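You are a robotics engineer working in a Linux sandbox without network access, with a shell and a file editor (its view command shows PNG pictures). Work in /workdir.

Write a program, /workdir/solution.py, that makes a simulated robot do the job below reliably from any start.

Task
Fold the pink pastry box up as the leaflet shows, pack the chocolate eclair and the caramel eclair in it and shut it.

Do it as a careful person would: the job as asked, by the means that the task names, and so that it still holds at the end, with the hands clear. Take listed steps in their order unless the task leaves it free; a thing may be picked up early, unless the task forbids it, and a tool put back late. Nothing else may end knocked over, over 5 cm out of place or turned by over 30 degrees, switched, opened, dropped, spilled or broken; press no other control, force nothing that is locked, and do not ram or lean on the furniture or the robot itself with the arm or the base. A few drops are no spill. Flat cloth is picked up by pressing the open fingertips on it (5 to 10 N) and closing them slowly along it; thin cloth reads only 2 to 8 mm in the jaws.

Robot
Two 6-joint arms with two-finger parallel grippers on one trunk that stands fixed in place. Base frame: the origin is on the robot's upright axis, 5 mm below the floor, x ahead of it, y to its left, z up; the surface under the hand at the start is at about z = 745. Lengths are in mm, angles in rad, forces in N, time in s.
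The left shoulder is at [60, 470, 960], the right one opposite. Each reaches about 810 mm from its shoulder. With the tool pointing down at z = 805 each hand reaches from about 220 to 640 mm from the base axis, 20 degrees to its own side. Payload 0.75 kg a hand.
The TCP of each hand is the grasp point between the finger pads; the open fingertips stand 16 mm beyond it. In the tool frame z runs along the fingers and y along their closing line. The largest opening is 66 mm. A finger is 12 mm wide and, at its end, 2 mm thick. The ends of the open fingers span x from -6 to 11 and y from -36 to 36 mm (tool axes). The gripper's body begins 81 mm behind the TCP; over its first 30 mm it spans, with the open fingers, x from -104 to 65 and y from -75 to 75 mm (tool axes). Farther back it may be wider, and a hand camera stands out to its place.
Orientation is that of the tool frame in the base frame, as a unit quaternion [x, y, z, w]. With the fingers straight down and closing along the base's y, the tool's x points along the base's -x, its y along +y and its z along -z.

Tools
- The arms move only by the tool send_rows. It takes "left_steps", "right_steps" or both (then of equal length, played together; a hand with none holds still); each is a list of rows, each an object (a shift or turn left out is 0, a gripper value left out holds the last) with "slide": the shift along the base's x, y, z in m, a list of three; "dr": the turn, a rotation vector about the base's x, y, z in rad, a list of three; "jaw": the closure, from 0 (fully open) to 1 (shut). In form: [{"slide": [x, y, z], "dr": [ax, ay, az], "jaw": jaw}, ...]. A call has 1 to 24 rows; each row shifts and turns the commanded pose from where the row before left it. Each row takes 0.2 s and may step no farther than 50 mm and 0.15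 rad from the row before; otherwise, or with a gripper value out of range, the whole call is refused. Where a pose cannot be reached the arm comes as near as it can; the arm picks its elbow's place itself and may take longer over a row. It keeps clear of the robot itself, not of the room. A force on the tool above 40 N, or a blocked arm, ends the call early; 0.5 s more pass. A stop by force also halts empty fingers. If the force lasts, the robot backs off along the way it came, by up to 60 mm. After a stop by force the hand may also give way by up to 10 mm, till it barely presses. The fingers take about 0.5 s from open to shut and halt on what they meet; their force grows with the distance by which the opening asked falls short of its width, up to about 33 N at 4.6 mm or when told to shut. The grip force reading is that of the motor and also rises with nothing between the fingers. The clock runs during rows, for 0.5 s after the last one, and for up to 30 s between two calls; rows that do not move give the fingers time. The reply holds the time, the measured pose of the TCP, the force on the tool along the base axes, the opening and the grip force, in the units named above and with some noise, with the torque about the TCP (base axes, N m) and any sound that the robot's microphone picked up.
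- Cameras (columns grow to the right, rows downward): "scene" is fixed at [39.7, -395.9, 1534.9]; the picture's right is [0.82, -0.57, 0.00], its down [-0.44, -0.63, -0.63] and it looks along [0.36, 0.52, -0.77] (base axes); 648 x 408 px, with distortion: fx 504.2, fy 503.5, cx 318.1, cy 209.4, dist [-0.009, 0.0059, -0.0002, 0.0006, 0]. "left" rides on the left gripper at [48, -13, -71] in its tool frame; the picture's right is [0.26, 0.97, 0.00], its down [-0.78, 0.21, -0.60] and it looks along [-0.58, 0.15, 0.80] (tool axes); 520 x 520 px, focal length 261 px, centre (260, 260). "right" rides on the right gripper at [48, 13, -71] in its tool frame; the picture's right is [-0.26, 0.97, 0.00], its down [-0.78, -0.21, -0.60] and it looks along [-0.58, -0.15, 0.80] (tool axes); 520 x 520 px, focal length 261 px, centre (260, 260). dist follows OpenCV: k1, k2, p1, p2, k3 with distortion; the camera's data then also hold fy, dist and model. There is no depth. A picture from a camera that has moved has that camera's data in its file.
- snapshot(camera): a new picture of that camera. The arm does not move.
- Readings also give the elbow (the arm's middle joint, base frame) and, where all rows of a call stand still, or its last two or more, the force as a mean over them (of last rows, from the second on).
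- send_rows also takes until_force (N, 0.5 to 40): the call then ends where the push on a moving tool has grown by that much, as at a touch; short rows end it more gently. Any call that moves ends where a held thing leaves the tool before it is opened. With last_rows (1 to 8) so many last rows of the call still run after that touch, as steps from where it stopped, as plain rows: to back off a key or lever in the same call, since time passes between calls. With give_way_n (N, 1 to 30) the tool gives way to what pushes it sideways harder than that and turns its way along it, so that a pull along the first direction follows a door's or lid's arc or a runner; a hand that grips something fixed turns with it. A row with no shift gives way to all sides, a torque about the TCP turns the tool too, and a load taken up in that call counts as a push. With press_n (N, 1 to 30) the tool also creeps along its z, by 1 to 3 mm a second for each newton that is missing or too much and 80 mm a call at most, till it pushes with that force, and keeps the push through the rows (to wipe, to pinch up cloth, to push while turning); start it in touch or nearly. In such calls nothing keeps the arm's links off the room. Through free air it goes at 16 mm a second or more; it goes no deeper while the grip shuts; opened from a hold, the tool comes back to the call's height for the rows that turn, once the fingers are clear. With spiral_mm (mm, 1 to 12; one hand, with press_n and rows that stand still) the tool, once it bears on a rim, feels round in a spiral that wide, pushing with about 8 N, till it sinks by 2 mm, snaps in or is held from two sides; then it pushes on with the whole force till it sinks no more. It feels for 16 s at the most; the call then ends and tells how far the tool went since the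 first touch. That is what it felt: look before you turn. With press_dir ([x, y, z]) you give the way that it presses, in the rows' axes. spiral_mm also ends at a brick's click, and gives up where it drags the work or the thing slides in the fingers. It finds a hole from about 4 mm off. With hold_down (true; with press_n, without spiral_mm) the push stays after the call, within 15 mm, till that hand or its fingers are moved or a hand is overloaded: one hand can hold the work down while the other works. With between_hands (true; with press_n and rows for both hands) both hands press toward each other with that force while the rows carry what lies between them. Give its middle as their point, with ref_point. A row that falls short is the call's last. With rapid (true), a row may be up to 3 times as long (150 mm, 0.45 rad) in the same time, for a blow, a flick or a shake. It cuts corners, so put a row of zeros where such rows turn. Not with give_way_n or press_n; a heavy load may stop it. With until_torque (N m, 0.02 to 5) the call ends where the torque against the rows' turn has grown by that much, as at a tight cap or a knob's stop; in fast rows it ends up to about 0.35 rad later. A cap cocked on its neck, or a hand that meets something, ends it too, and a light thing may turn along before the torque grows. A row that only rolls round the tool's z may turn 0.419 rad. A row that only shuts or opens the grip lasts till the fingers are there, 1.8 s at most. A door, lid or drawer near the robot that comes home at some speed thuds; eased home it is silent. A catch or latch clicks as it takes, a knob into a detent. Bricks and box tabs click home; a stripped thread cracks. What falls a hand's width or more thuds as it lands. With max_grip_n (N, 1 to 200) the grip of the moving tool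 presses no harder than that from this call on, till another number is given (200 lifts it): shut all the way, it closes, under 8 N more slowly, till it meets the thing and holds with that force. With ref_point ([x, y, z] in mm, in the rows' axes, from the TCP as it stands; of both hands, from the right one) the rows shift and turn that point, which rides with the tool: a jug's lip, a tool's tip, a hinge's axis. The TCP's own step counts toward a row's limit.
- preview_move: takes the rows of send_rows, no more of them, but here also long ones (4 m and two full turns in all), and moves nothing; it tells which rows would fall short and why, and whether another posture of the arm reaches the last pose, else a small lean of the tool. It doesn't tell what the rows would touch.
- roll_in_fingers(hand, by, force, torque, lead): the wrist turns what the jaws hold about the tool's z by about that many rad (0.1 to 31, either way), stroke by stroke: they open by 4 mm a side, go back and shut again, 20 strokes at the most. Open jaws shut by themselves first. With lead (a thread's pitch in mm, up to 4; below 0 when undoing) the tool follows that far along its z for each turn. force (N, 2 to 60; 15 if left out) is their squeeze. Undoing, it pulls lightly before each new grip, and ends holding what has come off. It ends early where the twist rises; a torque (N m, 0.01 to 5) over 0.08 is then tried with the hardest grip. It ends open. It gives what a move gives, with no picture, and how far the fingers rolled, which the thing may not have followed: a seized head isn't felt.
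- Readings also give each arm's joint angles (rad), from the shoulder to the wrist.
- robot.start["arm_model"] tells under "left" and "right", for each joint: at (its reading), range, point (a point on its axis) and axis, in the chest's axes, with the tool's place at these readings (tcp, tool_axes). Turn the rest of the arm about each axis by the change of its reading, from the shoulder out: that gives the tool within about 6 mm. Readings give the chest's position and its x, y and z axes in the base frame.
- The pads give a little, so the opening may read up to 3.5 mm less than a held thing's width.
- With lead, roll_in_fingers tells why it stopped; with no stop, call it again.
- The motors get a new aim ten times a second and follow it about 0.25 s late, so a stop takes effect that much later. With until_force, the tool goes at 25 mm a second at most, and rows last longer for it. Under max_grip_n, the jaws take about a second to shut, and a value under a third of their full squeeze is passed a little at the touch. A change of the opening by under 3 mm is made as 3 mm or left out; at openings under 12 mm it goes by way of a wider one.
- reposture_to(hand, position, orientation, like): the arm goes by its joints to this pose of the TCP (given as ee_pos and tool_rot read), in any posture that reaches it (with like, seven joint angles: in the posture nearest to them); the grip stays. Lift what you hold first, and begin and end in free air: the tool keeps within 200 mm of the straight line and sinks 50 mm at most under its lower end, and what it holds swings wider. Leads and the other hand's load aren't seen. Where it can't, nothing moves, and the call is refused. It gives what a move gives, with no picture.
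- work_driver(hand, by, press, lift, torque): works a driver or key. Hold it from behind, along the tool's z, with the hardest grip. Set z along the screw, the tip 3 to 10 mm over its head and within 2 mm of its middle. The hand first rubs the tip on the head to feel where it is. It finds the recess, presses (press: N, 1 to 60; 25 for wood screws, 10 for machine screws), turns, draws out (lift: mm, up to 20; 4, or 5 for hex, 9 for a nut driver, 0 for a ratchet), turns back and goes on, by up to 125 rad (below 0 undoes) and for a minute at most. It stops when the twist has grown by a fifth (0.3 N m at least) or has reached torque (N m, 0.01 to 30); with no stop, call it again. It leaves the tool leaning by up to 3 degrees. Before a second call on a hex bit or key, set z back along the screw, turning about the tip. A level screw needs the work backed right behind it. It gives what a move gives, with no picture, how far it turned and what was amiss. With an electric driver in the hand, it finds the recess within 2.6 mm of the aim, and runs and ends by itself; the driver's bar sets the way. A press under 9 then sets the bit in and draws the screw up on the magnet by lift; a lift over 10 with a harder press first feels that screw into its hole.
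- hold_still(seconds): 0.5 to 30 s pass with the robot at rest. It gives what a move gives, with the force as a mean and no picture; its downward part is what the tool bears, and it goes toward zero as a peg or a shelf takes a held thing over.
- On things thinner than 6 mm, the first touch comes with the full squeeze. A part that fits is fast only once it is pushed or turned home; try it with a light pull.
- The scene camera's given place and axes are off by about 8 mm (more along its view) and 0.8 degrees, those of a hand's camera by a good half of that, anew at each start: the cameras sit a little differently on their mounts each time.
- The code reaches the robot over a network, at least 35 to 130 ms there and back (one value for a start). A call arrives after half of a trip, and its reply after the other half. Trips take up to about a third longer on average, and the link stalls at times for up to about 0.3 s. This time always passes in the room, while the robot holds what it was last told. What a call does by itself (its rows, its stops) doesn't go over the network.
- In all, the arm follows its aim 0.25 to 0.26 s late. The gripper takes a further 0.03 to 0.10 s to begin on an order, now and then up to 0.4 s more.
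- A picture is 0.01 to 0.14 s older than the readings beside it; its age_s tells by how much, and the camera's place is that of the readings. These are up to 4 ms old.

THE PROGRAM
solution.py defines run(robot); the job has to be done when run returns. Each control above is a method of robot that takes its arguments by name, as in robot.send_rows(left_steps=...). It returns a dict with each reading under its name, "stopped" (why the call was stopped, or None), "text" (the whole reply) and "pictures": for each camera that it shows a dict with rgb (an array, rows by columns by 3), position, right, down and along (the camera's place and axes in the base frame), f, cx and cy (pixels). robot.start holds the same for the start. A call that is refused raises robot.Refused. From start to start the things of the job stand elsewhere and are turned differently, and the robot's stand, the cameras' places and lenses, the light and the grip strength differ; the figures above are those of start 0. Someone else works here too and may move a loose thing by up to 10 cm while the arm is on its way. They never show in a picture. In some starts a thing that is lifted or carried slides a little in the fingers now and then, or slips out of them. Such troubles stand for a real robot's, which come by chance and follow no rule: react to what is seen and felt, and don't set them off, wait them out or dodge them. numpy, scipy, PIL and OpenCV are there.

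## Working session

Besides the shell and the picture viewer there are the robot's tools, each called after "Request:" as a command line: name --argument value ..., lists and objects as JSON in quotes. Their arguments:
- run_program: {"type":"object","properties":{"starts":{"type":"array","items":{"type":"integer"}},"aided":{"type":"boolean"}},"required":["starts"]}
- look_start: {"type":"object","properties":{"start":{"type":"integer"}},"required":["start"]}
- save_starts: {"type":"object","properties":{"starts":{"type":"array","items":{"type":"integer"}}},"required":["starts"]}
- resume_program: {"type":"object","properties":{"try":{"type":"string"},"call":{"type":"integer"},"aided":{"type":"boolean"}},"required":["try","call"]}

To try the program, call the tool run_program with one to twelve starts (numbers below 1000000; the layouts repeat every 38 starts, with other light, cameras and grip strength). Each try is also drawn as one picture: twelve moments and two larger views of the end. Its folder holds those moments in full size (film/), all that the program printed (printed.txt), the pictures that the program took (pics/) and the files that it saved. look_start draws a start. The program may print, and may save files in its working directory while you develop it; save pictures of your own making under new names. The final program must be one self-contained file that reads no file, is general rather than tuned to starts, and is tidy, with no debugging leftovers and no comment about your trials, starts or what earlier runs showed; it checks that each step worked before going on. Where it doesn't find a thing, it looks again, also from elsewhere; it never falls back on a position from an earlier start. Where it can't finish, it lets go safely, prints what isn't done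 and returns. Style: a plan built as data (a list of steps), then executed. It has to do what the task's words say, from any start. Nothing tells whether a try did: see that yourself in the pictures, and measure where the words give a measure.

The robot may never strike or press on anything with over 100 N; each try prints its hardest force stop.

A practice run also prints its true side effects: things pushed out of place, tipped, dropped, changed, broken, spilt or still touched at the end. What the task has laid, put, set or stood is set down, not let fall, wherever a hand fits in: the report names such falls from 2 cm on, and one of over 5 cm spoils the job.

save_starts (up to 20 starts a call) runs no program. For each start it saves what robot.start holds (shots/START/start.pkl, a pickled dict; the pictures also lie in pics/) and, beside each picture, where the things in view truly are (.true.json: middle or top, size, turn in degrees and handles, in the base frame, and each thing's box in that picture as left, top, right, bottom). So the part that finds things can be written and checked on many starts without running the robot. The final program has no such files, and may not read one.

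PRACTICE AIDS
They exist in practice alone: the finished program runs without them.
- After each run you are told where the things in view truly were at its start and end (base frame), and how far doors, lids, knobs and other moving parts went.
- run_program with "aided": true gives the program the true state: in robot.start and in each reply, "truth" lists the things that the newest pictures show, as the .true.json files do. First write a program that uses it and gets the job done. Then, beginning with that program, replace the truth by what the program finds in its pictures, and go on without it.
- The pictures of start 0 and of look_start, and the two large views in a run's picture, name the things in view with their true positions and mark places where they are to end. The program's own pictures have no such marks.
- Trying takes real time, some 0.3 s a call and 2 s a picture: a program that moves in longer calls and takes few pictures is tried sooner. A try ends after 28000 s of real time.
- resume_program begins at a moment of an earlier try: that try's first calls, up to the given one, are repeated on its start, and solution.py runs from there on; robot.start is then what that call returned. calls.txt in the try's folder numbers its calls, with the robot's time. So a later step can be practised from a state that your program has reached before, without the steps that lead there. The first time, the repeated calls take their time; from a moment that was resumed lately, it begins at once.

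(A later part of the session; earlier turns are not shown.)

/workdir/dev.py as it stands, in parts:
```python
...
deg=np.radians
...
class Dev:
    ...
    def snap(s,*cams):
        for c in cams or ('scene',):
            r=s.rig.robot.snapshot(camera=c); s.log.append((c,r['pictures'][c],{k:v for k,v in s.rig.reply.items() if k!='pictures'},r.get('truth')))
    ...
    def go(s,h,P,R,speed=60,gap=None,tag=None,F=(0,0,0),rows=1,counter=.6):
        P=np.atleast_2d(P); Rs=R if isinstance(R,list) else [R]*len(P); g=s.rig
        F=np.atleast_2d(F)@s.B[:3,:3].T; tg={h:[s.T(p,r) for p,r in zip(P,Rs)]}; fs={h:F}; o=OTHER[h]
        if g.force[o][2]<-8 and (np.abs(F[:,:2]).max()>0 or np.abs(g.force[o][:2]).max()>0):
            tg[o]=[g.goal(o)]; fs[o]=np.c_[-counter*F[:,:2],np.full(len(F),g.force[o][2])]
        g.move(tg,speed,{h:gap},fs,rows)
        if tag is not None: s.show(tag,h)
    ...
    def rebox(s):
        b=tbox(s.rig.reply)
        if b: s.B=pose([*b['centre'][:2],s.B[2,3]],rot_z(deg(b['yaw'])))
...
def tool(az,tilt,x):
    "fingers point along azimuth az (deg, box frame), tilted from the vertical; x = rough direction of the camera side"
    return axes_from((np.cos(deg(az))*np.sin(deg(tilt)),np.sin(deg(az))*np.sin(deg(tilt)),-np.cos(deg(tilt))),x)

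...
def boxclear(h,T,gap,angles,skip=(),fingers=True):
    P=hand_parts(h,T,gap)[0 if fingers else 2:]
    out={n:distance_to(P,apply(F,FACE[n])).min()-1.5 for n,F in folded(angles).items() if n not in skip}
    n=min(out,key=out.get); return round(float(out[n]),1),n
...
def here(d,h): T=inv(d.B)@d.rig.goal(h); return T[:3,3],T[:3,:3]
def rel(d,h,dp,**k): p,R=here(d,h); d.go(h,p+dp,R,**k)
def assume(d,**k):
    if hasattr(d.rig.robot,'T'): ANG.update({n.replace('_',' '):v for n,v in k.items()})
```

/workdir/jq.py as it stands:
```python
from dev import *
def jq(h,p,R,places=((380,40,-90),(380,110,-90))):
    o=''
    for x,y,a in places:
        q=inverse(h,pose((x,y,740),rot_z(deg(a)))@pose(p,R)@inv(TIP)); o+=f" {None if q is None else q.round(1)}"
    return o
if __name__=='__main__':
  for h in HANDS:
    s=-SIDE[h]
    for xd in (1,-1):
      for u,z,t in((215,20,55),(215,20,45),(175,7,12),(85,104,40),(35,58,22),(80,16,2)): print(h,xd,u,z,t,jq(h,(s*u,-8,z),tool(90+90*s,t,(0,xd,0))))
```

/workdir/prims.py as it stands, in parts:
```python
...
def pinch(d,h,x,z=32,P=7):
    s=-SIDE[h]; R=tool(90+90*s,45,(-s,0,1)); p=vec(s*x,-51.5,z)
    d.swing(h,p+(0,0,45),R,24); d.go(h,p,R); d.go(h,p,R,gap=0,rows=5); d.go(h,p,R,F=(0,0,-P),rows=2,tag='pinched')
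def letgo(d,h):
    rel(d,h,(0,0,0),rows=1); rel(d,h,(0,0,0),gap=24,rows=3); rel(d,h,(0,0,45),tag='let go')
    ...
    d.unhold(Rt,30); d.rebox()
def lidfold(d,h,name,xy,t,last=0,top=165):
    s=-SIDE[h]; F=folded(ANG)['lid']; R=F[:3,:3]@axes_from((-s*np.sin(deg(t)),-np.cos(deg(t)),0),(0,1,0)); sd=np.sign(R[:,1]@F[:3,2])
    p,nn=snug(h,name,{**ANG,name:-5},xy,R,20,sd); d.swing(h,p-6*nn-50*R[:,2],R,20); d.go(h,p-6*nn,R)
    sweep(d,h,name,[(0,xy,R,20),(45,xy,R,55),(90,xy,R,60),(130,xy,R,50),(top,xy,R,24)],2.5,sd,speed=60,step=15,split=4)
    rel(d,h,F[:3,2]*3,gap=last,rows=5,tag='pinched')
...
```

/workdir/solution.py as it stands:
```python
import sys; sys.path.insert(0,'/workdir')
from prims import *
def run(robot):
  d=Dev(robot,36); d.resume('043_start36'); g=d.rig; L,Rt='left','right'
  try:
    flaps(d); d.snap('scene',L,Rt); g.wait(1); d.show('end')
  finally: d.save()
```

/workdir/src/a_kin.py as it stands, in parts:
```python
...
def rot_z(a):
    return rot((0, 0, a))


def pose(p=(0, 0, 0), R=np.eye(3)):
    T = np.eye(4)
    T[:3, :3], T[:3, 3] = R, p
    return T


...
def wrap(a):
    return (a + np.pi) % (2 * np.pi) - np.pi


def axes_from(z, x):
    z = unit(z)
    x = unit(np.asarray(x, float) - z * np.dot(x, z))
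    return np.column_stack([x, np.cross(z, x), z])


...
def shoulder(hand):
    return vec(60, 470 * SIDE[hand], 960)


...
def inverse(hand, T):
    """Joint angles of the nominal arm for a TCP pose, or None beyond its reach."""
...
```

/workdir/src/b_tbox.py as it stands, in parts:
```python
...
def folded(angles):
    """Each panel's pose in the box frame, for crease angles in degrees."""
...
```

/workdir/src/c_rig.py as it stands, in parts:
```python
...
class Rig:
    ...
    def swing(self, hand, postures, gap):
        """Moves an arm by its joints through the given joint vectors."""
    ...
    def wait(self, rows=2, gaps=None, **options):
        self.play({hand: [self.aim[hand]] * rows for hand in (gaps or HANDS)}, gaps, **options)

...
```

```bash
cd /workdir
python3 - <<'E'
s=open('prims.py').read()
s=s[:s.index('def lidfold(')]+'''def twist(d,h,name,xy,z,x,top,wrist=0,wait=15):
    grip=pose((*xy,1.5),axes_from((*z,0),(*x,0))); A0=dict(ANG)
    at=lambda a:folded({**A0,name:a})[name]@grip
    def on(A,**k): T=[at(a) for a in A]; d.go(h,[t[:3,3] for t in T],[t[:3,:3] for t in T],**k)
    T=at(A0.get(name,0)); d.swing(h,T[:3,3]-45*T[:3,2],T[:3,:3],30,wrist); on([A0.get(name,0)]); rel(d,h,(0,0,0),gap=0,rows=5,tag='grip')
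    for A in np.array_split(np.linspace(10,top,14),3):
        print('  ',boxclear(h,at(A[-1]),3,{**A0,name:A[-1]},(name,))); on(A,speed=80,tag=f'{name} {A[-1]:.0f}')
    d.rig.wait(wait); on(np.linspace(top,.57*top,6),speed=80); assume(d,**{name:.57*top})
    rel(d,h,(0,0,0),gap=20,rows=3); rel(d,h,-40*here(d,h)[1][:,2],tag='out')
def carry(d,h,x,y,yaw):
    p,R=here(d,h); d.go(h,p,R,rows=2); d.B=pose((x,y,d.B[2,3]),rot_z(deg(yaw))); d.go(h,p,R,tag='carried'); d.go(h,p,R,F=(0,0,-8),rows=2); d.rebox()
def flaps(d):
    g=d.rig; L,Rt='left','right'; a=deg(25)
    pinch(d,Rt,30); carry(d,Rt,350,30,-90); twist(d,L,'left wing',(-107,172),(np.sin(a),-np.cos(a)),(1,0),140)
    letgo(d,Rt); d.swing(Rt,(130,-20,130),tool(180,35,(0,0,1)),30); d.rebox(); pinch(d,L,30); d.rebox(); d.snap(Rt); g.wait(1)
    twist(d,Rt,'right wing',(107,172),(-np.sin(a),-np.cos(a)),(-1,0),140)
    twist(d,Rt,'flap',(40,242),(-np.cos(.7),-np.sin(.7)),(0,1),125)
'''
open('prims.py','w').write(s)
E
python3 fake.py 36 336 2>&1 | tail -12; grep "^  " /tmp/f/out.txt
```

```text
                                         ~~~~^^^^^^^^^^^^^^^^^^^^^^^^^^^^^^^^^^^^^^^^^^^^^^^^^^
  File "/workdir/dev.py", line 51, in go
    g.move(tg,speed,{h:gap},fs,rows)
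    ~~~~~~^^^^^^^^^^^^^^^^^^^^^^^^^^
  File "/workdir/src/c_rig.py", line 136, in move
    count = max(rows, *(len(self.line(hand, poses, speed)) for hand, poses in targets.items()))
  File "/workdir/src/c_rig.py", line 136, in <genexpr>
    count = max(rows, *(len(self.line(hand, poses, speed)) for hand, poses in targets.items()))
                            ~~~~~~~~~^^^^^^^^^^^^^^^^^^^^
  File "/workdir/src/c_rig.py", line 131, in line
    raise Failure(f"the {hand} hand cannot reach {T[:3, 3].round()}")
dev.Failure: the left hand cannot reach [392. 115. 862.]
   (27.5, 'lid')
   (23.7, 'flap')
```

```bash
cd /workdir && cat >> jq.py <<'E'
def feas(h,Ts,place):
    "per wrist sign: joint-limit margin; then least |q5|, and reach margin in mm"
    B=pose((*place[:2],740),rot_z(deg(place[2]))); W=[B@T@inv(TIP) for T in Ts]
    reach=600-max(np.linalg.norm(T[:3,3]-T[:3,2]*WRIST_TO_TCP-shoulder(h)) for T in W); Q=[inverse(h,T) for T in W]
    if any(q is None for q in Q): return f'far{reach:.0f}'
    Q=np.array(Q); o=''
    for sg in(1,-1):
        q=Q.copy()
        if sg<0: q[:,3]=wrap(q[:,3]+np.pi); q[:,4]*=-1; q[:,5]=wrap(q[:,5]+np.pi)
        q=np.unwrap(q,axis=0); o+=f'{min((q-JOINT_LOW).min(),(JOINT_HIGH-q).min()):.1f}/'
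    return o+f's{Q[:,4].min():.2f} r{reach:.0f}'
E
cat > /tmp/t.py <<'E'
import sys; sys.path.insert(0,'/workdir')
from jq import *
A0={'back':89,'lid':-17}
for h in HANDS:
  s=-SIDE[h]
  for name,xy,tl,top in((h+' wing',(s*107,172),(15,25,40),140),('flap',(s*40,242),(40,50,65),130)):
    for t in tl:
      for xs in(1,-1):
        a=deg(t); z=vec(-s*np.sin(a),-np.cos(a),0); grip=pose((*xy,1.5),axes_from(z,(xs*s,0,0)))
        Ts=[folded({**A0,name:f})[name]@grip for f in np.linspace(0,top,30)]
        print(h,name,t,'cam out' if xs>0 else 'cam in',*[feas(h,Ts,p) for p in((350,30,-90),(350,120,-95),(400,0,-90))],sep=' | ')
E
python3 /tmp/t.py
```

```text
left | left wing | 15 | cam out | 0.3/-1.8/s1.17 r15 | 0.6/-1.6/s1.13 r73 | far-40
left | left wing | 15 | cam in | -1.8/-0.1/s1.16 r14 | -1.6/-0.2/s1.12 r74 | far-40
left | left wing | 25 | cam out | 0.3/-1.8/s0.91 r10 | 0.6/-1.7/s0.88 r76 | far-43
left | left wing | 25 | cam in | -1.8/-0.3/s0.90 r10 | -1.7/-0.3/s0.87 r76 | far-44
left | left wing | 40 | cam out | 0.2/-1.8/s0.51 r5 | 0.6/-1.8/s0.50 r80 | far-47
left | left wing | 40 | cam in | -1.8/-0.5/s0.49 r5 | -1.8/-0.6/s0.49 r81 | far-47
left | flap | 40 | cam out | -2.0/0.2/s0.10 r75 | -1.9/-0.0/s0.35 r96 | -2.0/0.3/s0.09 r19
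left | flap | 40 | cam in | -0.4/-1.9/s0.11 r80 | 0.0/-1.9/s0.36 r100 | -0.3/-2.0/s0.10 r23
left | flap | 50 | cam out | -1.9/0.2/s0.36 r101 | -1.9/0.0/s0.61 r117 | -1.9/0.3/s0.34 r44
left | flap | 50 | cam in | -0.1/-1.9/s0.38 r105 | 0.3/-1.9/s0.62 r120 | -0.0/-1.9/s0.35 r48
left | flap | 65 | cam out | -1.9/0.3/s0.74 r135 | -1.9/0.2/s0.97 r145 | -1.8/0.4/s0.71 r77
left | flap | 65 | cam in | 0.4/-1.9/s0.76 r138 | 0.5/-1.9/s0.98 r148 | 0.4/-1.8/s0.72 r81
right | right wing | 15 | cam out | far-31 | far-98 | far-40
right | right wing | 15 | cam in | far-32 | far-100 | far-40
right | right wing | 25 | cam out | far-38 | far-110 | far-43
right | right wing | 25 | cam in | far-39 | far-112 | far-44
right | right wing | 40 | cam out | far-46 | far-126 | far-47
right | right wing | 40 | cam in | far-47 | far-127 | far-47
right | flap | 40 | cam out | 0.2/-2.9/s0.01 r43 | 0.2/-2.7/s0.26 r6 | -2.0/0.3/s0.09 r19
right | flap | 40 | cam in | -0.6/-2.0/s0.01 r48 | -1.2/-2.7/s0.24 r11 | -0.3/-2.0/s0.10 r23
right | flap | 50 | cam out | -2.0/0.3/s0.26 r70 | -2.1/0.3/s0.03 r35 | -1.9/0.3/s0.34 r44
right | flap | 50 | cam in | -0.2/-2.0/s0.27 r74 | -0.6/-2.1/s0.03 r40 | -0.0/-1.9/s0.35 r48
right | flap | 65 | cam out | -1.9/0.4/s0.64 r106 | -2.0/0.3/s0.40 r74 | -1.8/0.4/s0.71 r77
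right | flap | 65 | cam in | 0.3/-1.9/s0.65 r109 | -0.0/-2.0/s0.42 r78 | 0.4/-1.8/s0.72 r81
```

```bash
cd /workdir; ls; wc -l src/*.py dev.py prims.py fake.py solution.py
```

```text
__pycache__
cal.pkl
calls.py
dev.py
dev0.py
exp_back.py
exp_ears.py
exp_front.py
exp_side.py
fake.py
fing.pkl
fing.py
flat.pkl
flat.py
flat2.py
fric.py
geo.py
gm.py
ident.py
ident2.py
ident3.py
ids.pkl
jq.py
kp.py
last.sh
lay.py
mkcal.py
mont.py
o1.py
o2.py
o3.py
opt.py
pics
prims.py
rect.py
runs
shots
soft.py
solution.py
src
start0
summ.py
v
  207 src/a_kin.py
   49 src/b_shape.py
   57 src/b_tbox.py
  198 src/c_rig.py
  125 dev.py
  113 prims.py
   24 fake.py
    7 solution.py
  780 total
```

```bash
cd /workdir; cat src/a_kin.py src/b_shape.py src/b_tbox.py src/c_rig.py
```

```text
"""Fold the pastry box, pack both eclairs and shut it. Lengths are in mm, angles in rad unless named otherwise."""
import heapq
import re

import cv2
import numpy as np
from scipy.ndimage import map_coordinates
from scipy.optimize import least_squares
from scipy.spatial import ConvexHull
from scipy.spatial.transform import Rotation

# ---------------------------------------------------------------- geometry

HANDS = ("left", "right")
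SIDE = {"left": 1, "right": -1}
OTHER = {"left": "right", "right": "left"}


def vec(*values):
    return np.array(values, float)


def unit(v):
    v = np.asarray(v, float)
    return v / np.linalg.norm(v, axis=-1, keepdims=True)


def rot(v):
    return cv2.Rodrigues(np.asarray(v, float))[0]


def rotvec(R):
    return Rotation.from_matrix(R).as_rotvec()


def rot_y(a):
    return rot((0, a, 0))


def rot_z(a):
    return rot((0, 0, a))


def pose(p=(0, 0, 0), R=np.eye(3)):
    T = np.eye(4)
    T[:3, :3], T[:3, 3] = R, p
    return T


def nudge(x):
    return pose(x[:3], rot(x[3:6]))


def inv(T):
    return pose(-T[:3, :3].T @ T[:3, 3], T[:3, :3].T)


def apply(T, points):
    return np.asarray(points, float) @ T[:3, :3].T + T[:3, 3]


def difference(A, B):
    """Shift and turn that lead from pose B to pose A."""
    return np.r_[A[:3, 3] - B[:3, 3], rotvec(A[:3, :3] @ B[:3, :3].T)]


def blend(A, B, t):
    d = difference(B, A) * t
    return pose(A[:3, 3] + d[:3], rot(d[3:]) @ A[:3, :3])


def yaw_of(T):
    return np.arctan2(T[1, 0], T[0, 0])


def wrap(a):
    return (a + np.pi) % (2 * np.pi) - np.pi


def axes_from(z, x):
    z = unit(z)
    x = unit(np.asarray(x, float) - z * np.dot(x, z))
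    return np.column_stack([x, np.cross(z, x), z])


# ---------------------------------------------------------------- arms

JOINT_LOW = vec(-3.054, -1.815, 0.035, -3.054, -1.832, -3.054)
JOINT_HIGH = vec(3.054, 1.2217, 3.106, 3.054, 2.199, 3.054)
UPPER_ARM, ELBOW_CRANK, FOREARM, WRIST_TO_TCP = 305.85, 0.19595, 300.0, 199.7
STRAIGHTEST = 0.4
SOFTNESS = vec(7, 4.2, 2.7, 12, 6, 20) / 1000
LOAD_FRICTION = vec(0, 1.25, 1.7, 0, 0, 0) / 1000
TIP = pose((3.2, 0, 16.3))
OPEN = 66.0


def shoulder(hand):
    return vec(60, 470 * SIDE[hand], 960)


def links(hand, q):
    """Elbow, wrist and TCP pose of the nominal arm."""
    m = -SIDE[hand]
    waist = rot_z(m * q[0])
    elbow = shoulder(hand) + waist @ rot_y(q[1] + ELBOW_CRANK)[:, 2] * UPPER_ARM
    fore = waist @ rot_y(q[1] + q[2])
    wrist = elbow + fore[:, 2] * FOREARM
    R = fore @ rot_z(m * q[3]) @ rot_y(q[4]) @ rot_z(m * q[5])
    return elbow, wrist, pose(wrist + R[:, 2] * WRIST_TO_TCP, R)


def forward(hand, q):
    return links(hand, q)[2]


def inverse(hand, T):
    """Joint angles of the nominal arm for a TCP pose, or None beyond its reach."""
    m = -SIDE[hand]
    w = T[:3, 3] - T[:3, 2] * WRIST_TO_TCP - shoulder(hand)
    d = np.linalg.norm(w)
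    if d >= UPPER_ARM + FOREARM:
        return None
    azimuth = np.arctan2(w[1], w[0])
    lean = np.arctan2(np.hypot(w[0], w[1]), w[2]) - np.arccos((UPPER_ARM**2 + d * d - FOREARM**2) / (2 * UPPER_ARM * d))
    bend = np.arccos((d * d - UPPER_ARM**2 - FOREARM**2) / (2 * UPPER_ARM * FOREARM))
    M = (rot_z(azimuth) @ rot_y(lean + bend)).T @ T[:3, :3]
    return vec(m * azimuth, lean - ELBOW_CRANK, bend + ELBOW_CRANK, m * np.arctan2(M[1, 2], M[0, 2]),
               np.arccos(np.clip(M[2, 2], -1, 1)), m * np.arctan2(M[2, 1], -M[2, 0]))


def joint_lines(hand, q):
    """A point on each joint's axis, and the axis."""
    m = -SIDE[hand]
    elbow, wrist, T = links(hand, q)
    waist = rot_z(m * q[0])
    fore = waist @ rot_y(q[1] + q[2])
    points = np.array([shoulder(hand), shoulder(hand), elbow, wrist, wrist, wrist])
    return points, np.array([(0, 0, m), waist[:, 1], waist[:, 1], m * fore[:, 2],
                             (fore @ rot_z(m * q[3]))[:, 1], m * T[:3, 2]])


def weight_torques(hand, q):
    """Rough torques (N m) that the arm's own weight puts on its joints."""
    elbow, wrist, T = links(hand, q)
    points, axes = joint_lines(hand, q)
    torques = np.zeros(6)
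    for newtons, centre, joints in ((7.8, 0.3 * points[0] + 0.7 * elbow, 2), (7.4, 0.45 * elbow + 0.55 * wrist, 3),
                                    (7.4, wrist + T[:3, :3] @ (-12, 0, 75), 6)):
        torques[:joints] += (np.cross(centre - points, (0, 0, -newtons)) * axes).sum(1)[:joints] / 1000
    return torques


def jacobian(hand, q):
    """Shift and turn of the fingertips for each joint's turn."""
    points, axes = joint_lines(hand, q)
    return np.hstack([np.cross(axes, (forward(hand, q) @ TIP)[:3, 3] - points), axes]).T


def nominal_mount(hand):
    s = SIDE[hand]
    return pose((49.3, -12 * s, -71.2), axes_from((-0.577, 0.1525 * s, 0.802), (0.256 * s, 0.967, 0)))


class Arm:
    """One arm's calibration: it relates joint readings to where the fingertips truly are."""

    def __init__(self, hand):
        self.hand = hand
        self.offsets = np.zeros(6)
        self.base = np.eye(4)
        self.mount = nominal_mount(hand)
        self.friction = vec(2.7, 10, 2.5, 2.5, 4, 3) / 1000
        self.sag = vec(0, 3.25, 1.8, 10, 8, 0) / 1000
        self.bias = np.zeros(6)

    def tip(self, q):
        return self.base @ forward(self.hand, q + self.offsets) @ TIP

    def camera(self, q):
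        return self.base @ forward(self.hand, q + self.offsets) @ self.mount

    def postures(self, tip, margin=0.04):
        """All joint readings that put the fingertips at a pose."""
        q = inverse(self.hand, inv(self.base) @ tip @ inv(TIP))
        if q is None or q[2] < STRAIGHTEST:
            return []
        both = [q - self.offsets, np.r_[q[:3], wrap(q[3] + np.pi), -q[4], wrap(q[5] + np.pi)] - self.offsets]
        return [q for q in both if (q > JOINT_LOW + margin).all() and (q < JOINT_HIGH - margin).all()]

    def follow(self, tip, last):
        """Joint readings close to the last ones for a pose. At limits and at a straight wrist the turn gives way."""
        target = inv(self.base) @ tip
        weights = vec(10, 10, 10, 50, 50, 50)
        steady = vec(0.1, 0.1, 0.1, 5, 0.1, 0.1)
        low, high = np.maximum(JOINT_LOW + 0.04, (-9, -9, STRAIGHTEST, -9, -9, -9)), JOINT_HIGH - 0.04
        q = last.copy()
        for _ in range(12):
            J = jacobian(self.hand, q + self.offsets) * weights[:, None]
            miss = difference(target, forward(self.hand, q + self.offsets) @ TIP)
            over = q - np.clip(q, low, high)
            wall = 1e6 * (over != 0)
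            step = np.linalg.solve(J.T @ J + np.diag(steady**2 + wall), J.T @ (miss * weights) - steady**2 * (q - last) - wall * over)
            q += step / max(1, np.abs(step).max() / 0.25)
            if np.abs(step).max() < 1e-3:
                break
        return q, difference(tip, self.tip(q))


# ---------------------------------------------------------------- clearances

def block(x, y, z):
    return np.array([(a, b, c) for a in x for b in y for c in z], float)


class Solid:
    """A convex part, given as its faces' planes and as points along its edges."""

    def __init__(self, corners, step=9.0):
        hull = ConvexHull(corners)
        self.corners = corners
        self.planes = np.unique(hull.equations.round(4), axis=0)
        edges = {tuple(sorted((face[i - 1], face[i]))) for face in hull.simplices for i in range(3)}
        self.points = np.unique(np.vstack([
            np.linspace(corners[a], corners[b], 2 + int(np.linalg.norm(corners[a] - corners[b]) / step)) for a, b in edges]), axis=0)

    def distance(self, points):
        return (points @ self.planes[:, :3].T + self.planes[:, 3]).max(-1)


FINGER = np.vstack([block((-5, 5), (0, 2), (0,)), block((-23, 15), (5, 22), (-50,)),
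                    block((-30, 27), (6, 26), (-65,)), block((-22, 18), (6, 26), (-92,))])
FINGERS = {side: Solid(FINGER * (1, side, 1), 5.0) for side in (-1, 1)}
HAND_BODY = {hand: [Solid(block(*extent), 14.0) for extent in (
    ((-20, 20), (-76, 76), (-120, -92)), ((18, 63), (-12 * SIDE[hand] - 13, -12 * SIDE[hand] + 13), (-113, -87)),
    ((-117, -58), (-31, 31), (-155, -107)), ((-60, 20), (-22, 22), (-160, -105)), ((-32, 32), (-32, 32), (-240, -150)))]
    for hand in HANDS}
STAND = Solid(block((-250, 175), (-605, 605), (795, 837)), 2000)


def hand_parts(hand, T, gap):
    """The fingers and then the body of a hand, each with its pose."""
    return ([(FINGERS[side], T @ pose((0, side * gap / 2, 0))) for side in (-1, 1)]
            + [(solid, T) for solid in HAND_BODY[hand]])


def points_of(parts):
    return np.vstack([apply(T, solid.points) for solid, T in parts])


def distance_to(parts, points):
    return np.min([solid.distance(apply(inv(T), points)) for solid, T in parts], axis=0)


def hands_apart(a, b):
    return min(distance_to(a, points_of(b)).min(), distance_to(b, points_of(a)).min())


# ---------------------------------------------------------------- the box
# Box frame: the origin is under the floor's middle, x runs to the right, y toward the lid and z up.

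CARD = 3.0


class Panel:
    """A convex piece of the blank, given as it lies flat, and the crease that joins it to its parent."""

    def __init__(self, parent, crease, outline):
        self.parent = parent
        self.outline = np.array(outline, float)
        self.pivot = vec(*crease, CARD / 2)
        self.axis = np.cross(unit((*crease, 0)), (0, 0, 1)) if parent else None
        self.solid = Solid(np.vstack([np.c_[self.outline, np.full(len(outline), z)] for z in (0, CARD)]))
        low, high = self.outline.min(0), self.outline.max(0)
        grid = block(np.arange(low[0] + 4, high[0], 9), np.arange(low[1] + 4, high[1], 9), (CARD / 2,))
        rim = np.vstack([np.linspace(a, b, 2 + int(np.linalg.norm(a - b) / 5)) for a, b in zip(self.outline, np.roll(self.outline, 1, 0))])
        self.points = np.vstack([grid[self.solid.distance(grid) < 0], np.c_[rim, np.full(len(rim), CARD / 2)]])


def mirrored(half):
    return half + [(-x, y) for x, y in reversed(half)]


PANELS = {
    "floor": Panel(None, (0, 0), mirrored([(83.2, -51.5), (83.2, 51.5)])),
    "front": Panel("floor", (0, -51.5), mirrored([(80, -106.5), (80, -51.5)])),
    "back": Panel("floor", (0, 51.5), mirrored([(80, 51.5), (80, 106.5)])),
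    "lid": Panel("back", (0, 106.5), mirrored([(71.9, 106.5), (71.9, 206.1)])),
    "flap": Panel("lid", (0, 206.1), mirrored([(67.3, 206.1), (67.2, 233.7), (65.4, 241.4), (60.8, 248), (54.5, 252.4), (46.5, 254.5)])),
}
PANELS.update({
    f"{hand} {name}": Panel(parent.format(hand), vec(-SIDE[hand] * crease, 0), np.array(outline) * (-SIDE[hand], 1))
    for hand in HANDS for name, parent, crease, outline in (
        ("front ear", "front", 80, [(80, -104.5), (102, -103.1), (127.3, -88.7), (127.3, -58.9), (122.4, -54.6), (80, -55)]),
        ("back ear", "back", 80, [(80, 55), (122.4, 54.6), (127.3, 58.9), (127.3, 88.7), (102, 103.1), (80, 104.5)]),
        ("outer", "floor", 83.2, [(83.2, -53), (138.3, -53), (138.3, 53), (83.2, 53)]),
        ("top", "{} outer", 138.3, [(138.3, -49), (145.1, -48.7), (145.1, 48.7), (138.3, 49)]),
        ("inner", "{} top", 145.1, [(145.1, -48.7), (198.1, -46), (198.1, 46), (145.1, 48.7)]),
        ("wing", "lid", 71.9, [(71.9, 108.8), (83.6, 112.1), (94.1, 119), (106.5, 132.7), (117.8, 151.3), (117.7, 183.4), (71.9, 199.5)]))})


def folded(angles):
    """Each panel's pose in the box frame, for crease angles in degrees."""
    frames = {"floor": np.eye(4)}
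    for name, panel in PANELS.items():
        if panel.parent:
            R = rot(panel.axis * np.radians(angles.get(name, 0)))
            frames[name] = frames[panel.parent] @ pose(panel.pivot - R @ panel.pivot, R)
    return frames


def box_points(place, angles):
    return np.vstack([apply(place @ T, PANELS[name].points) for name, T in folded(angles).items()])


# ---------------------------------------------------------------- motion

LEVERS = vec(500, 500, 450, 200, 220, 120)
WEIGHTS = vec(1, 1, 1, 100, 100, 100)
GIVE = 0.3
DETOURS = vec((0, 0, 50), (0, 0, 120), (0, 70, 20), (-40, 70, 90), (-40, 150, 60), (0, 120, 200))


class Failure(Exception):
    """A step could not be done."""


def ramp(values, count):
    """So many even steps through a list of vectors, leaving out the first."""
    at = np.linspace(0, len(values) - 1, count + 1)[1:]
    return np.column_stack([np.interp(at, range(len(values)), column) for column in np.transpose(values)])


class Rig:
    """Moves the fingertips of both hands along true poses, making up for the joints' friction."""

    def __init__(self, robot):
        self.robot = robot
        self.reply = robot.start
        self.arms = {hand: Arm(hand) for hand in HANDS}
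        self.aim = {hand: self.joints(hand) for hand in HANDS}
        self.command = {hand: forward(hand, self.aim[hand]) for hand in HANDS}
        self.drag = {hand: np.zeros(6) for hand in HANDS}
        self.force = {hand: np.zeros(3) for hand in HANDS}
        self.adrift = set(HANDS)
        self.sounds = []

    def note(self, reply):
        self.reply = reply
        self.sounds += [str(value) for key, value in reply.items() if "sound" in key or "heard" in key]

    def joints(self, hand):
        listed = np.delete(self.reply[hand + "_joint angles"], 2)
        read = pose(self.reply[hand + "_ee_pos"], Rotation.from_quat(self.reply[hand + "_tool_rot"]).as_matrix())
        points, axes = joint_lines(hand, listed)
        weights = vec(1, 1, 1, 100, 100, 100)
        J = np.hstack([np.cross(axes, read[:3, 3] - points), axes]).T * weights[:, None]
        miss = difference(read, forward(hand, listed)) * weights
        return listed + np.linalg.solve(J.T @ J + 900 * np.eye(6), J.T @ miss)

    def tip(self, hand):
        return self.arms[hand].tip(self.joints(hand))

    def goal(self, hand):
        return self.arms[hand].tip(self.aim[hand])

    def gap(self, hand):
        return self.reply[hand + "_finger_gap"]

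    def resting_command(self, hand):
        q = self.joints(hand)
        return forward(hand, q - 0.75 * self.arms[hand].sag * weight_torques(hand, q))

    def anchor(self, hand):
        """Gives the arm an absolute command, so that the rows that follow start from a known pose."""
        q, T = self.joints(hand), self.resting_command(hand)
        self.note(self.robot.reposture_to(hand=hand, position=T[:3, 3].tolist(), like=np.insert(q, 2, 0).tolist(),
                                          orientation=Rotation.from_matrix(T[:3, :3]).as_quat().tolist()))
        self.aim[hand], self.command[hand], self.drag[hand] = q, T, np.zeros(6)
        self.adrift.discard(hand)

    def row(self, hand, q, force):
        arm = self.arms[hand]
        J = jacobian(hand, q) * WEIGHTS[:, None]
        loaded = q + SOFTNESS * (force @ J[:3]) / 1000
        change = q - self.aim[hand] + np.linalg.solve(J.T @ J + 25 * np.eye(6), GIVE * (force - self.force[hand]) @ J[:3])
        if self.force[hand][2] == force[2] < -5 and np.abs(q - self.aim[hand]).max() < 1e-4:
            change[1] = 0
        self.drag[hand], self.force[hand] = np.clip(self.drag[hand] + change / 0.001, -1, 1), force
        weight = weight_torques(hand, q)
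        T = forward(hand, loaded + (arm.friction + LOAD_FRICTION * np.abs(weight)) * self.drag[hand] - arm.sag * weight + arm.bias)
        step = difference(T, self.command[hand])
        step /= max(1, np.linalg.norm(step[:3]) / 49, np.linalg.norm(step[3:]) / 0.148)
        old = self.command[hand]
        self.aim[hand], self.command[hand] = q, pose(old[:3, 3] + step[:3], rot(step[3:]) @ old[:3, :3])
        return {"slide": (step[:3] / 1000).tolist(), "dr": step[3:].tolist()}

    def play(self, paths, gaps=None, forces=None, **options):
        """Plays one joint vector a row for each hand; gaps holds each hand's opening, one for all rows or one a row."""
        count = max(len(path) for path in paths.values())
        paths = {hand: paths.get(hand, [self.aim[hand]]) for hand in HANDS}
        pushes = {hand: ramp([self.force[hand], *np.atleast_2d((forces or {}).get(hand, self.force[hand]))], count) for hand in HANDS}
        first = 0
        while first < count:
            steps = {}
            for hand, path in paths.items():
                rows = steps[hand + "_steps"] = []
                for i in range(first, min(first + 24, count)):
                    rows.append(self.row(hand, path[min(i, len(path) - 1)], pushes[hand][i]))
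                    if gaps and gaps.get(hand) is not None:
                        gap = np.atleast_1d(gaps[hand])
                        rows[-1]["jaw"] = float(np.clip(1 - gap[min(i, len(gap) - 1)] / OPEN, 0, 1))
            self.note(self.robot.send_rows(**steps, **options))
            first += self.rows_done()

    def rows_done(self):
        """How many rows of the last call count as played. Card that slips out of the jaws doesn't end a move."""
        why = self.reply["stopped"]
        if why:
            self.command = {hand: self.resting_command(hand) for hand in HANDS}
            self.adrift = set(HANDS)
            row = re.search(r"row (\d+)", why)
            if "left the tool" in why and row:
                return max(1, int(row.group(1)))
            self.aim = {hand: self.joints(hand) for hand in HANDS}
            raise Failure(why)
        if any("out of reach" in key for key in self.reply):
            raise Failure("a move fell short")
        return 24

    def line(self, hand, poses, speed, count=None):
        """Joint vectors along straight lines through the poses, at a speed in mm a second."""
        poses = [self.goal(hand)] + list(poses)
        lengths = [difference(b, a) for a, b in zip(poses, poses[1:])]
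        turn = min(0.12, 0.04 + speed / 1000)
        marks = np.cumsum([0] + [max(np.linalg.norm(d[:3]) / (0.2 * speed), np.linalg.norm(d[3:]) / turn, 1e-6) for d in lengths])
        path = []
        for s in np.linspace(0, marks[-1], (count or int(np.ceil(marks[-1]))) + 1)[1:]:
            k = min(np.searchsorted(marks, s), len(marks) - 1)
            T = blend(poses[k - 1], poses[k], (s - marks[k - 1]) / (marks[k] - marks[k - 1]))
            q, miss = self.arms[hand].follow(T, path[-1] if path else self.aim[hand])
            path.append(q)
            if np.linalg.norm(miss[:3]) > 2 or np.linalg.norm(miss[3:]) > 0.3:
                raise Failure(f"the {hand} hand cannot reach {T[:3, 3].round()}")
        return path

    def move(self, targets, speed=100, gaps=None, forces=None, rows=1):
        """Moves each hand through its poses; they start and arrive together."""
        count = max(rows, *(len(self.line(hand, poses, speed)) for hand, poses in targets.items()))
        self.play({hand: self.line(hand, poses, speed, count) for hand, poses in targets.items()}, gaps, forces)

    def swing(self, hand, postures, gap):
        """Moves an arm by its joints through the given joint vectors."""
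        path = [self.aim[hand]]
        for q in postures:
            poses = [forward(hand, p) for p in np.linspace(path[-1], q, 13)]
            steps = np.array([difference(b, a) for a, b in zip(poses, poses[1:])]) * 12
            count = max(1, np.linalg.norm(steps[:, :3], axis=1).max() / 30, np.linalg.norm(steps[:, 3:], axis=1).max() / 0.135,
                        np.abs(q - path[-1]).max() / 0.2)
            path += [*np.linspace(path[-1], q, int(np.ceil(count)) + 1)[1:], q]
        self.play({hand: path[1:]}, {hand: gap})

    def wait(self, rows=2, gaps=None, **options):
        self.play({hand: [self.aim[hand]] * rows for hand in (gaps or HANDS)}, gaps, **options)

    def clearance(self, hand, q, gap, obstacles, table):
        """How far a hand and its forearm stay from obstacle points, from the table and from the robot's stand."""
        parts = hand_parts(hand, self.arms[hand].tip(q), gap)
        own = points_of(parts)
        elbow, wrist, _ = links(hand, q)
        along = np.clip((obstacles - elbow) @ (wrist - elbow) / FOREARM**2, 0, 1)
        forearm = np.linalg.norm(obstacles - elbow - along[:, None] * (wrist - elbow), axis=1).min() - 35
        return min(distance_to(parts, obstacles).min(), forearm, STAND.distance(own).min(), own[:, 2].min() - table)

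    def travel(self, hand, tip, gap, obstacles, table, wrist=0):
        """Takes a hand to a pose by the shortest clear way through a few raised or withdrawn postures."""
        if hand in self.adrift:
            self.anchor(hand)
        arm, other, start = self.arms[hand], OTHER[hand], self.aim[hand]
        ends = arm.postures(tip)
        if not ends:
            raise Failure(f"the {hand} hand cannot reach {tip[:3, 3].round()}")
        end = min(ends, key=lambda q: (q[4] * wrist < 0, q[3]**2 + 0.5 * q[5]**2))
        obstacles = np.vstack([obstacles, points_of(hand_parts(other, self.goal(other), self.gap(other)))])
        widest = max(gap, self.gap(hand))
        tight = [(arm.tip(q)[:3, 3], self.clearance(hand, q, widest, obstacles, table)) for q in (start, end)]

        def free(a, b):
            for q in np.linspace(a, b, 3 + int(np.abs((b - a) * LEVERS).max() / 12))[1:]:
                needed = min(15, *(room - 1.5 + 0.1 * np.linalg.norm(arm.tip(q)[:3, 3] - p) for p, room in tight))
                if self.clearance(hand, q, widest, obstacles, table) < needed:
                    return False
            return True

        nodes = [start, end]
        for q in np.linspace(start, end, 3):
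            T = arm.tip(q)
            for shift in [-50 * T[:3, 2], *(DETOURS * (1, SIDE[hand], 1))]:
                nodes.append(np.clip(arm.follow(pose(shift) @ T, q)[0], JOINT_LOW + 0.04, JOINT_HIGH - 0.04))
        apart = np.linalg.norm((np.array(nodes)[:, None] - nodes) * LEVERS, axis=2) + 30
        routes, reached = [(0, 0, [0])], set()
        while routes:
            _, length, route = heapq.heappop(routes)
            if route[-1] in reached or len(route) > 1 and not free(nodes[route[-2]], nodes[route[-1]]):
                continue
            if route[-1] == 1:
                return self.swing(hand, [nodes[i] for i in route[1:]], gap)
            reached.add(route[-1])
            for i in set(range(len(nodes))) - reached:
                heapq.heappush(routes, (length + apart[route[-1], i] + apart[i, 1], length + apart[route[-1], i], route + [i]))
        raise Failure(f"the {hand} hand finds no clear way to {tip[:3, 3].round()}")
```

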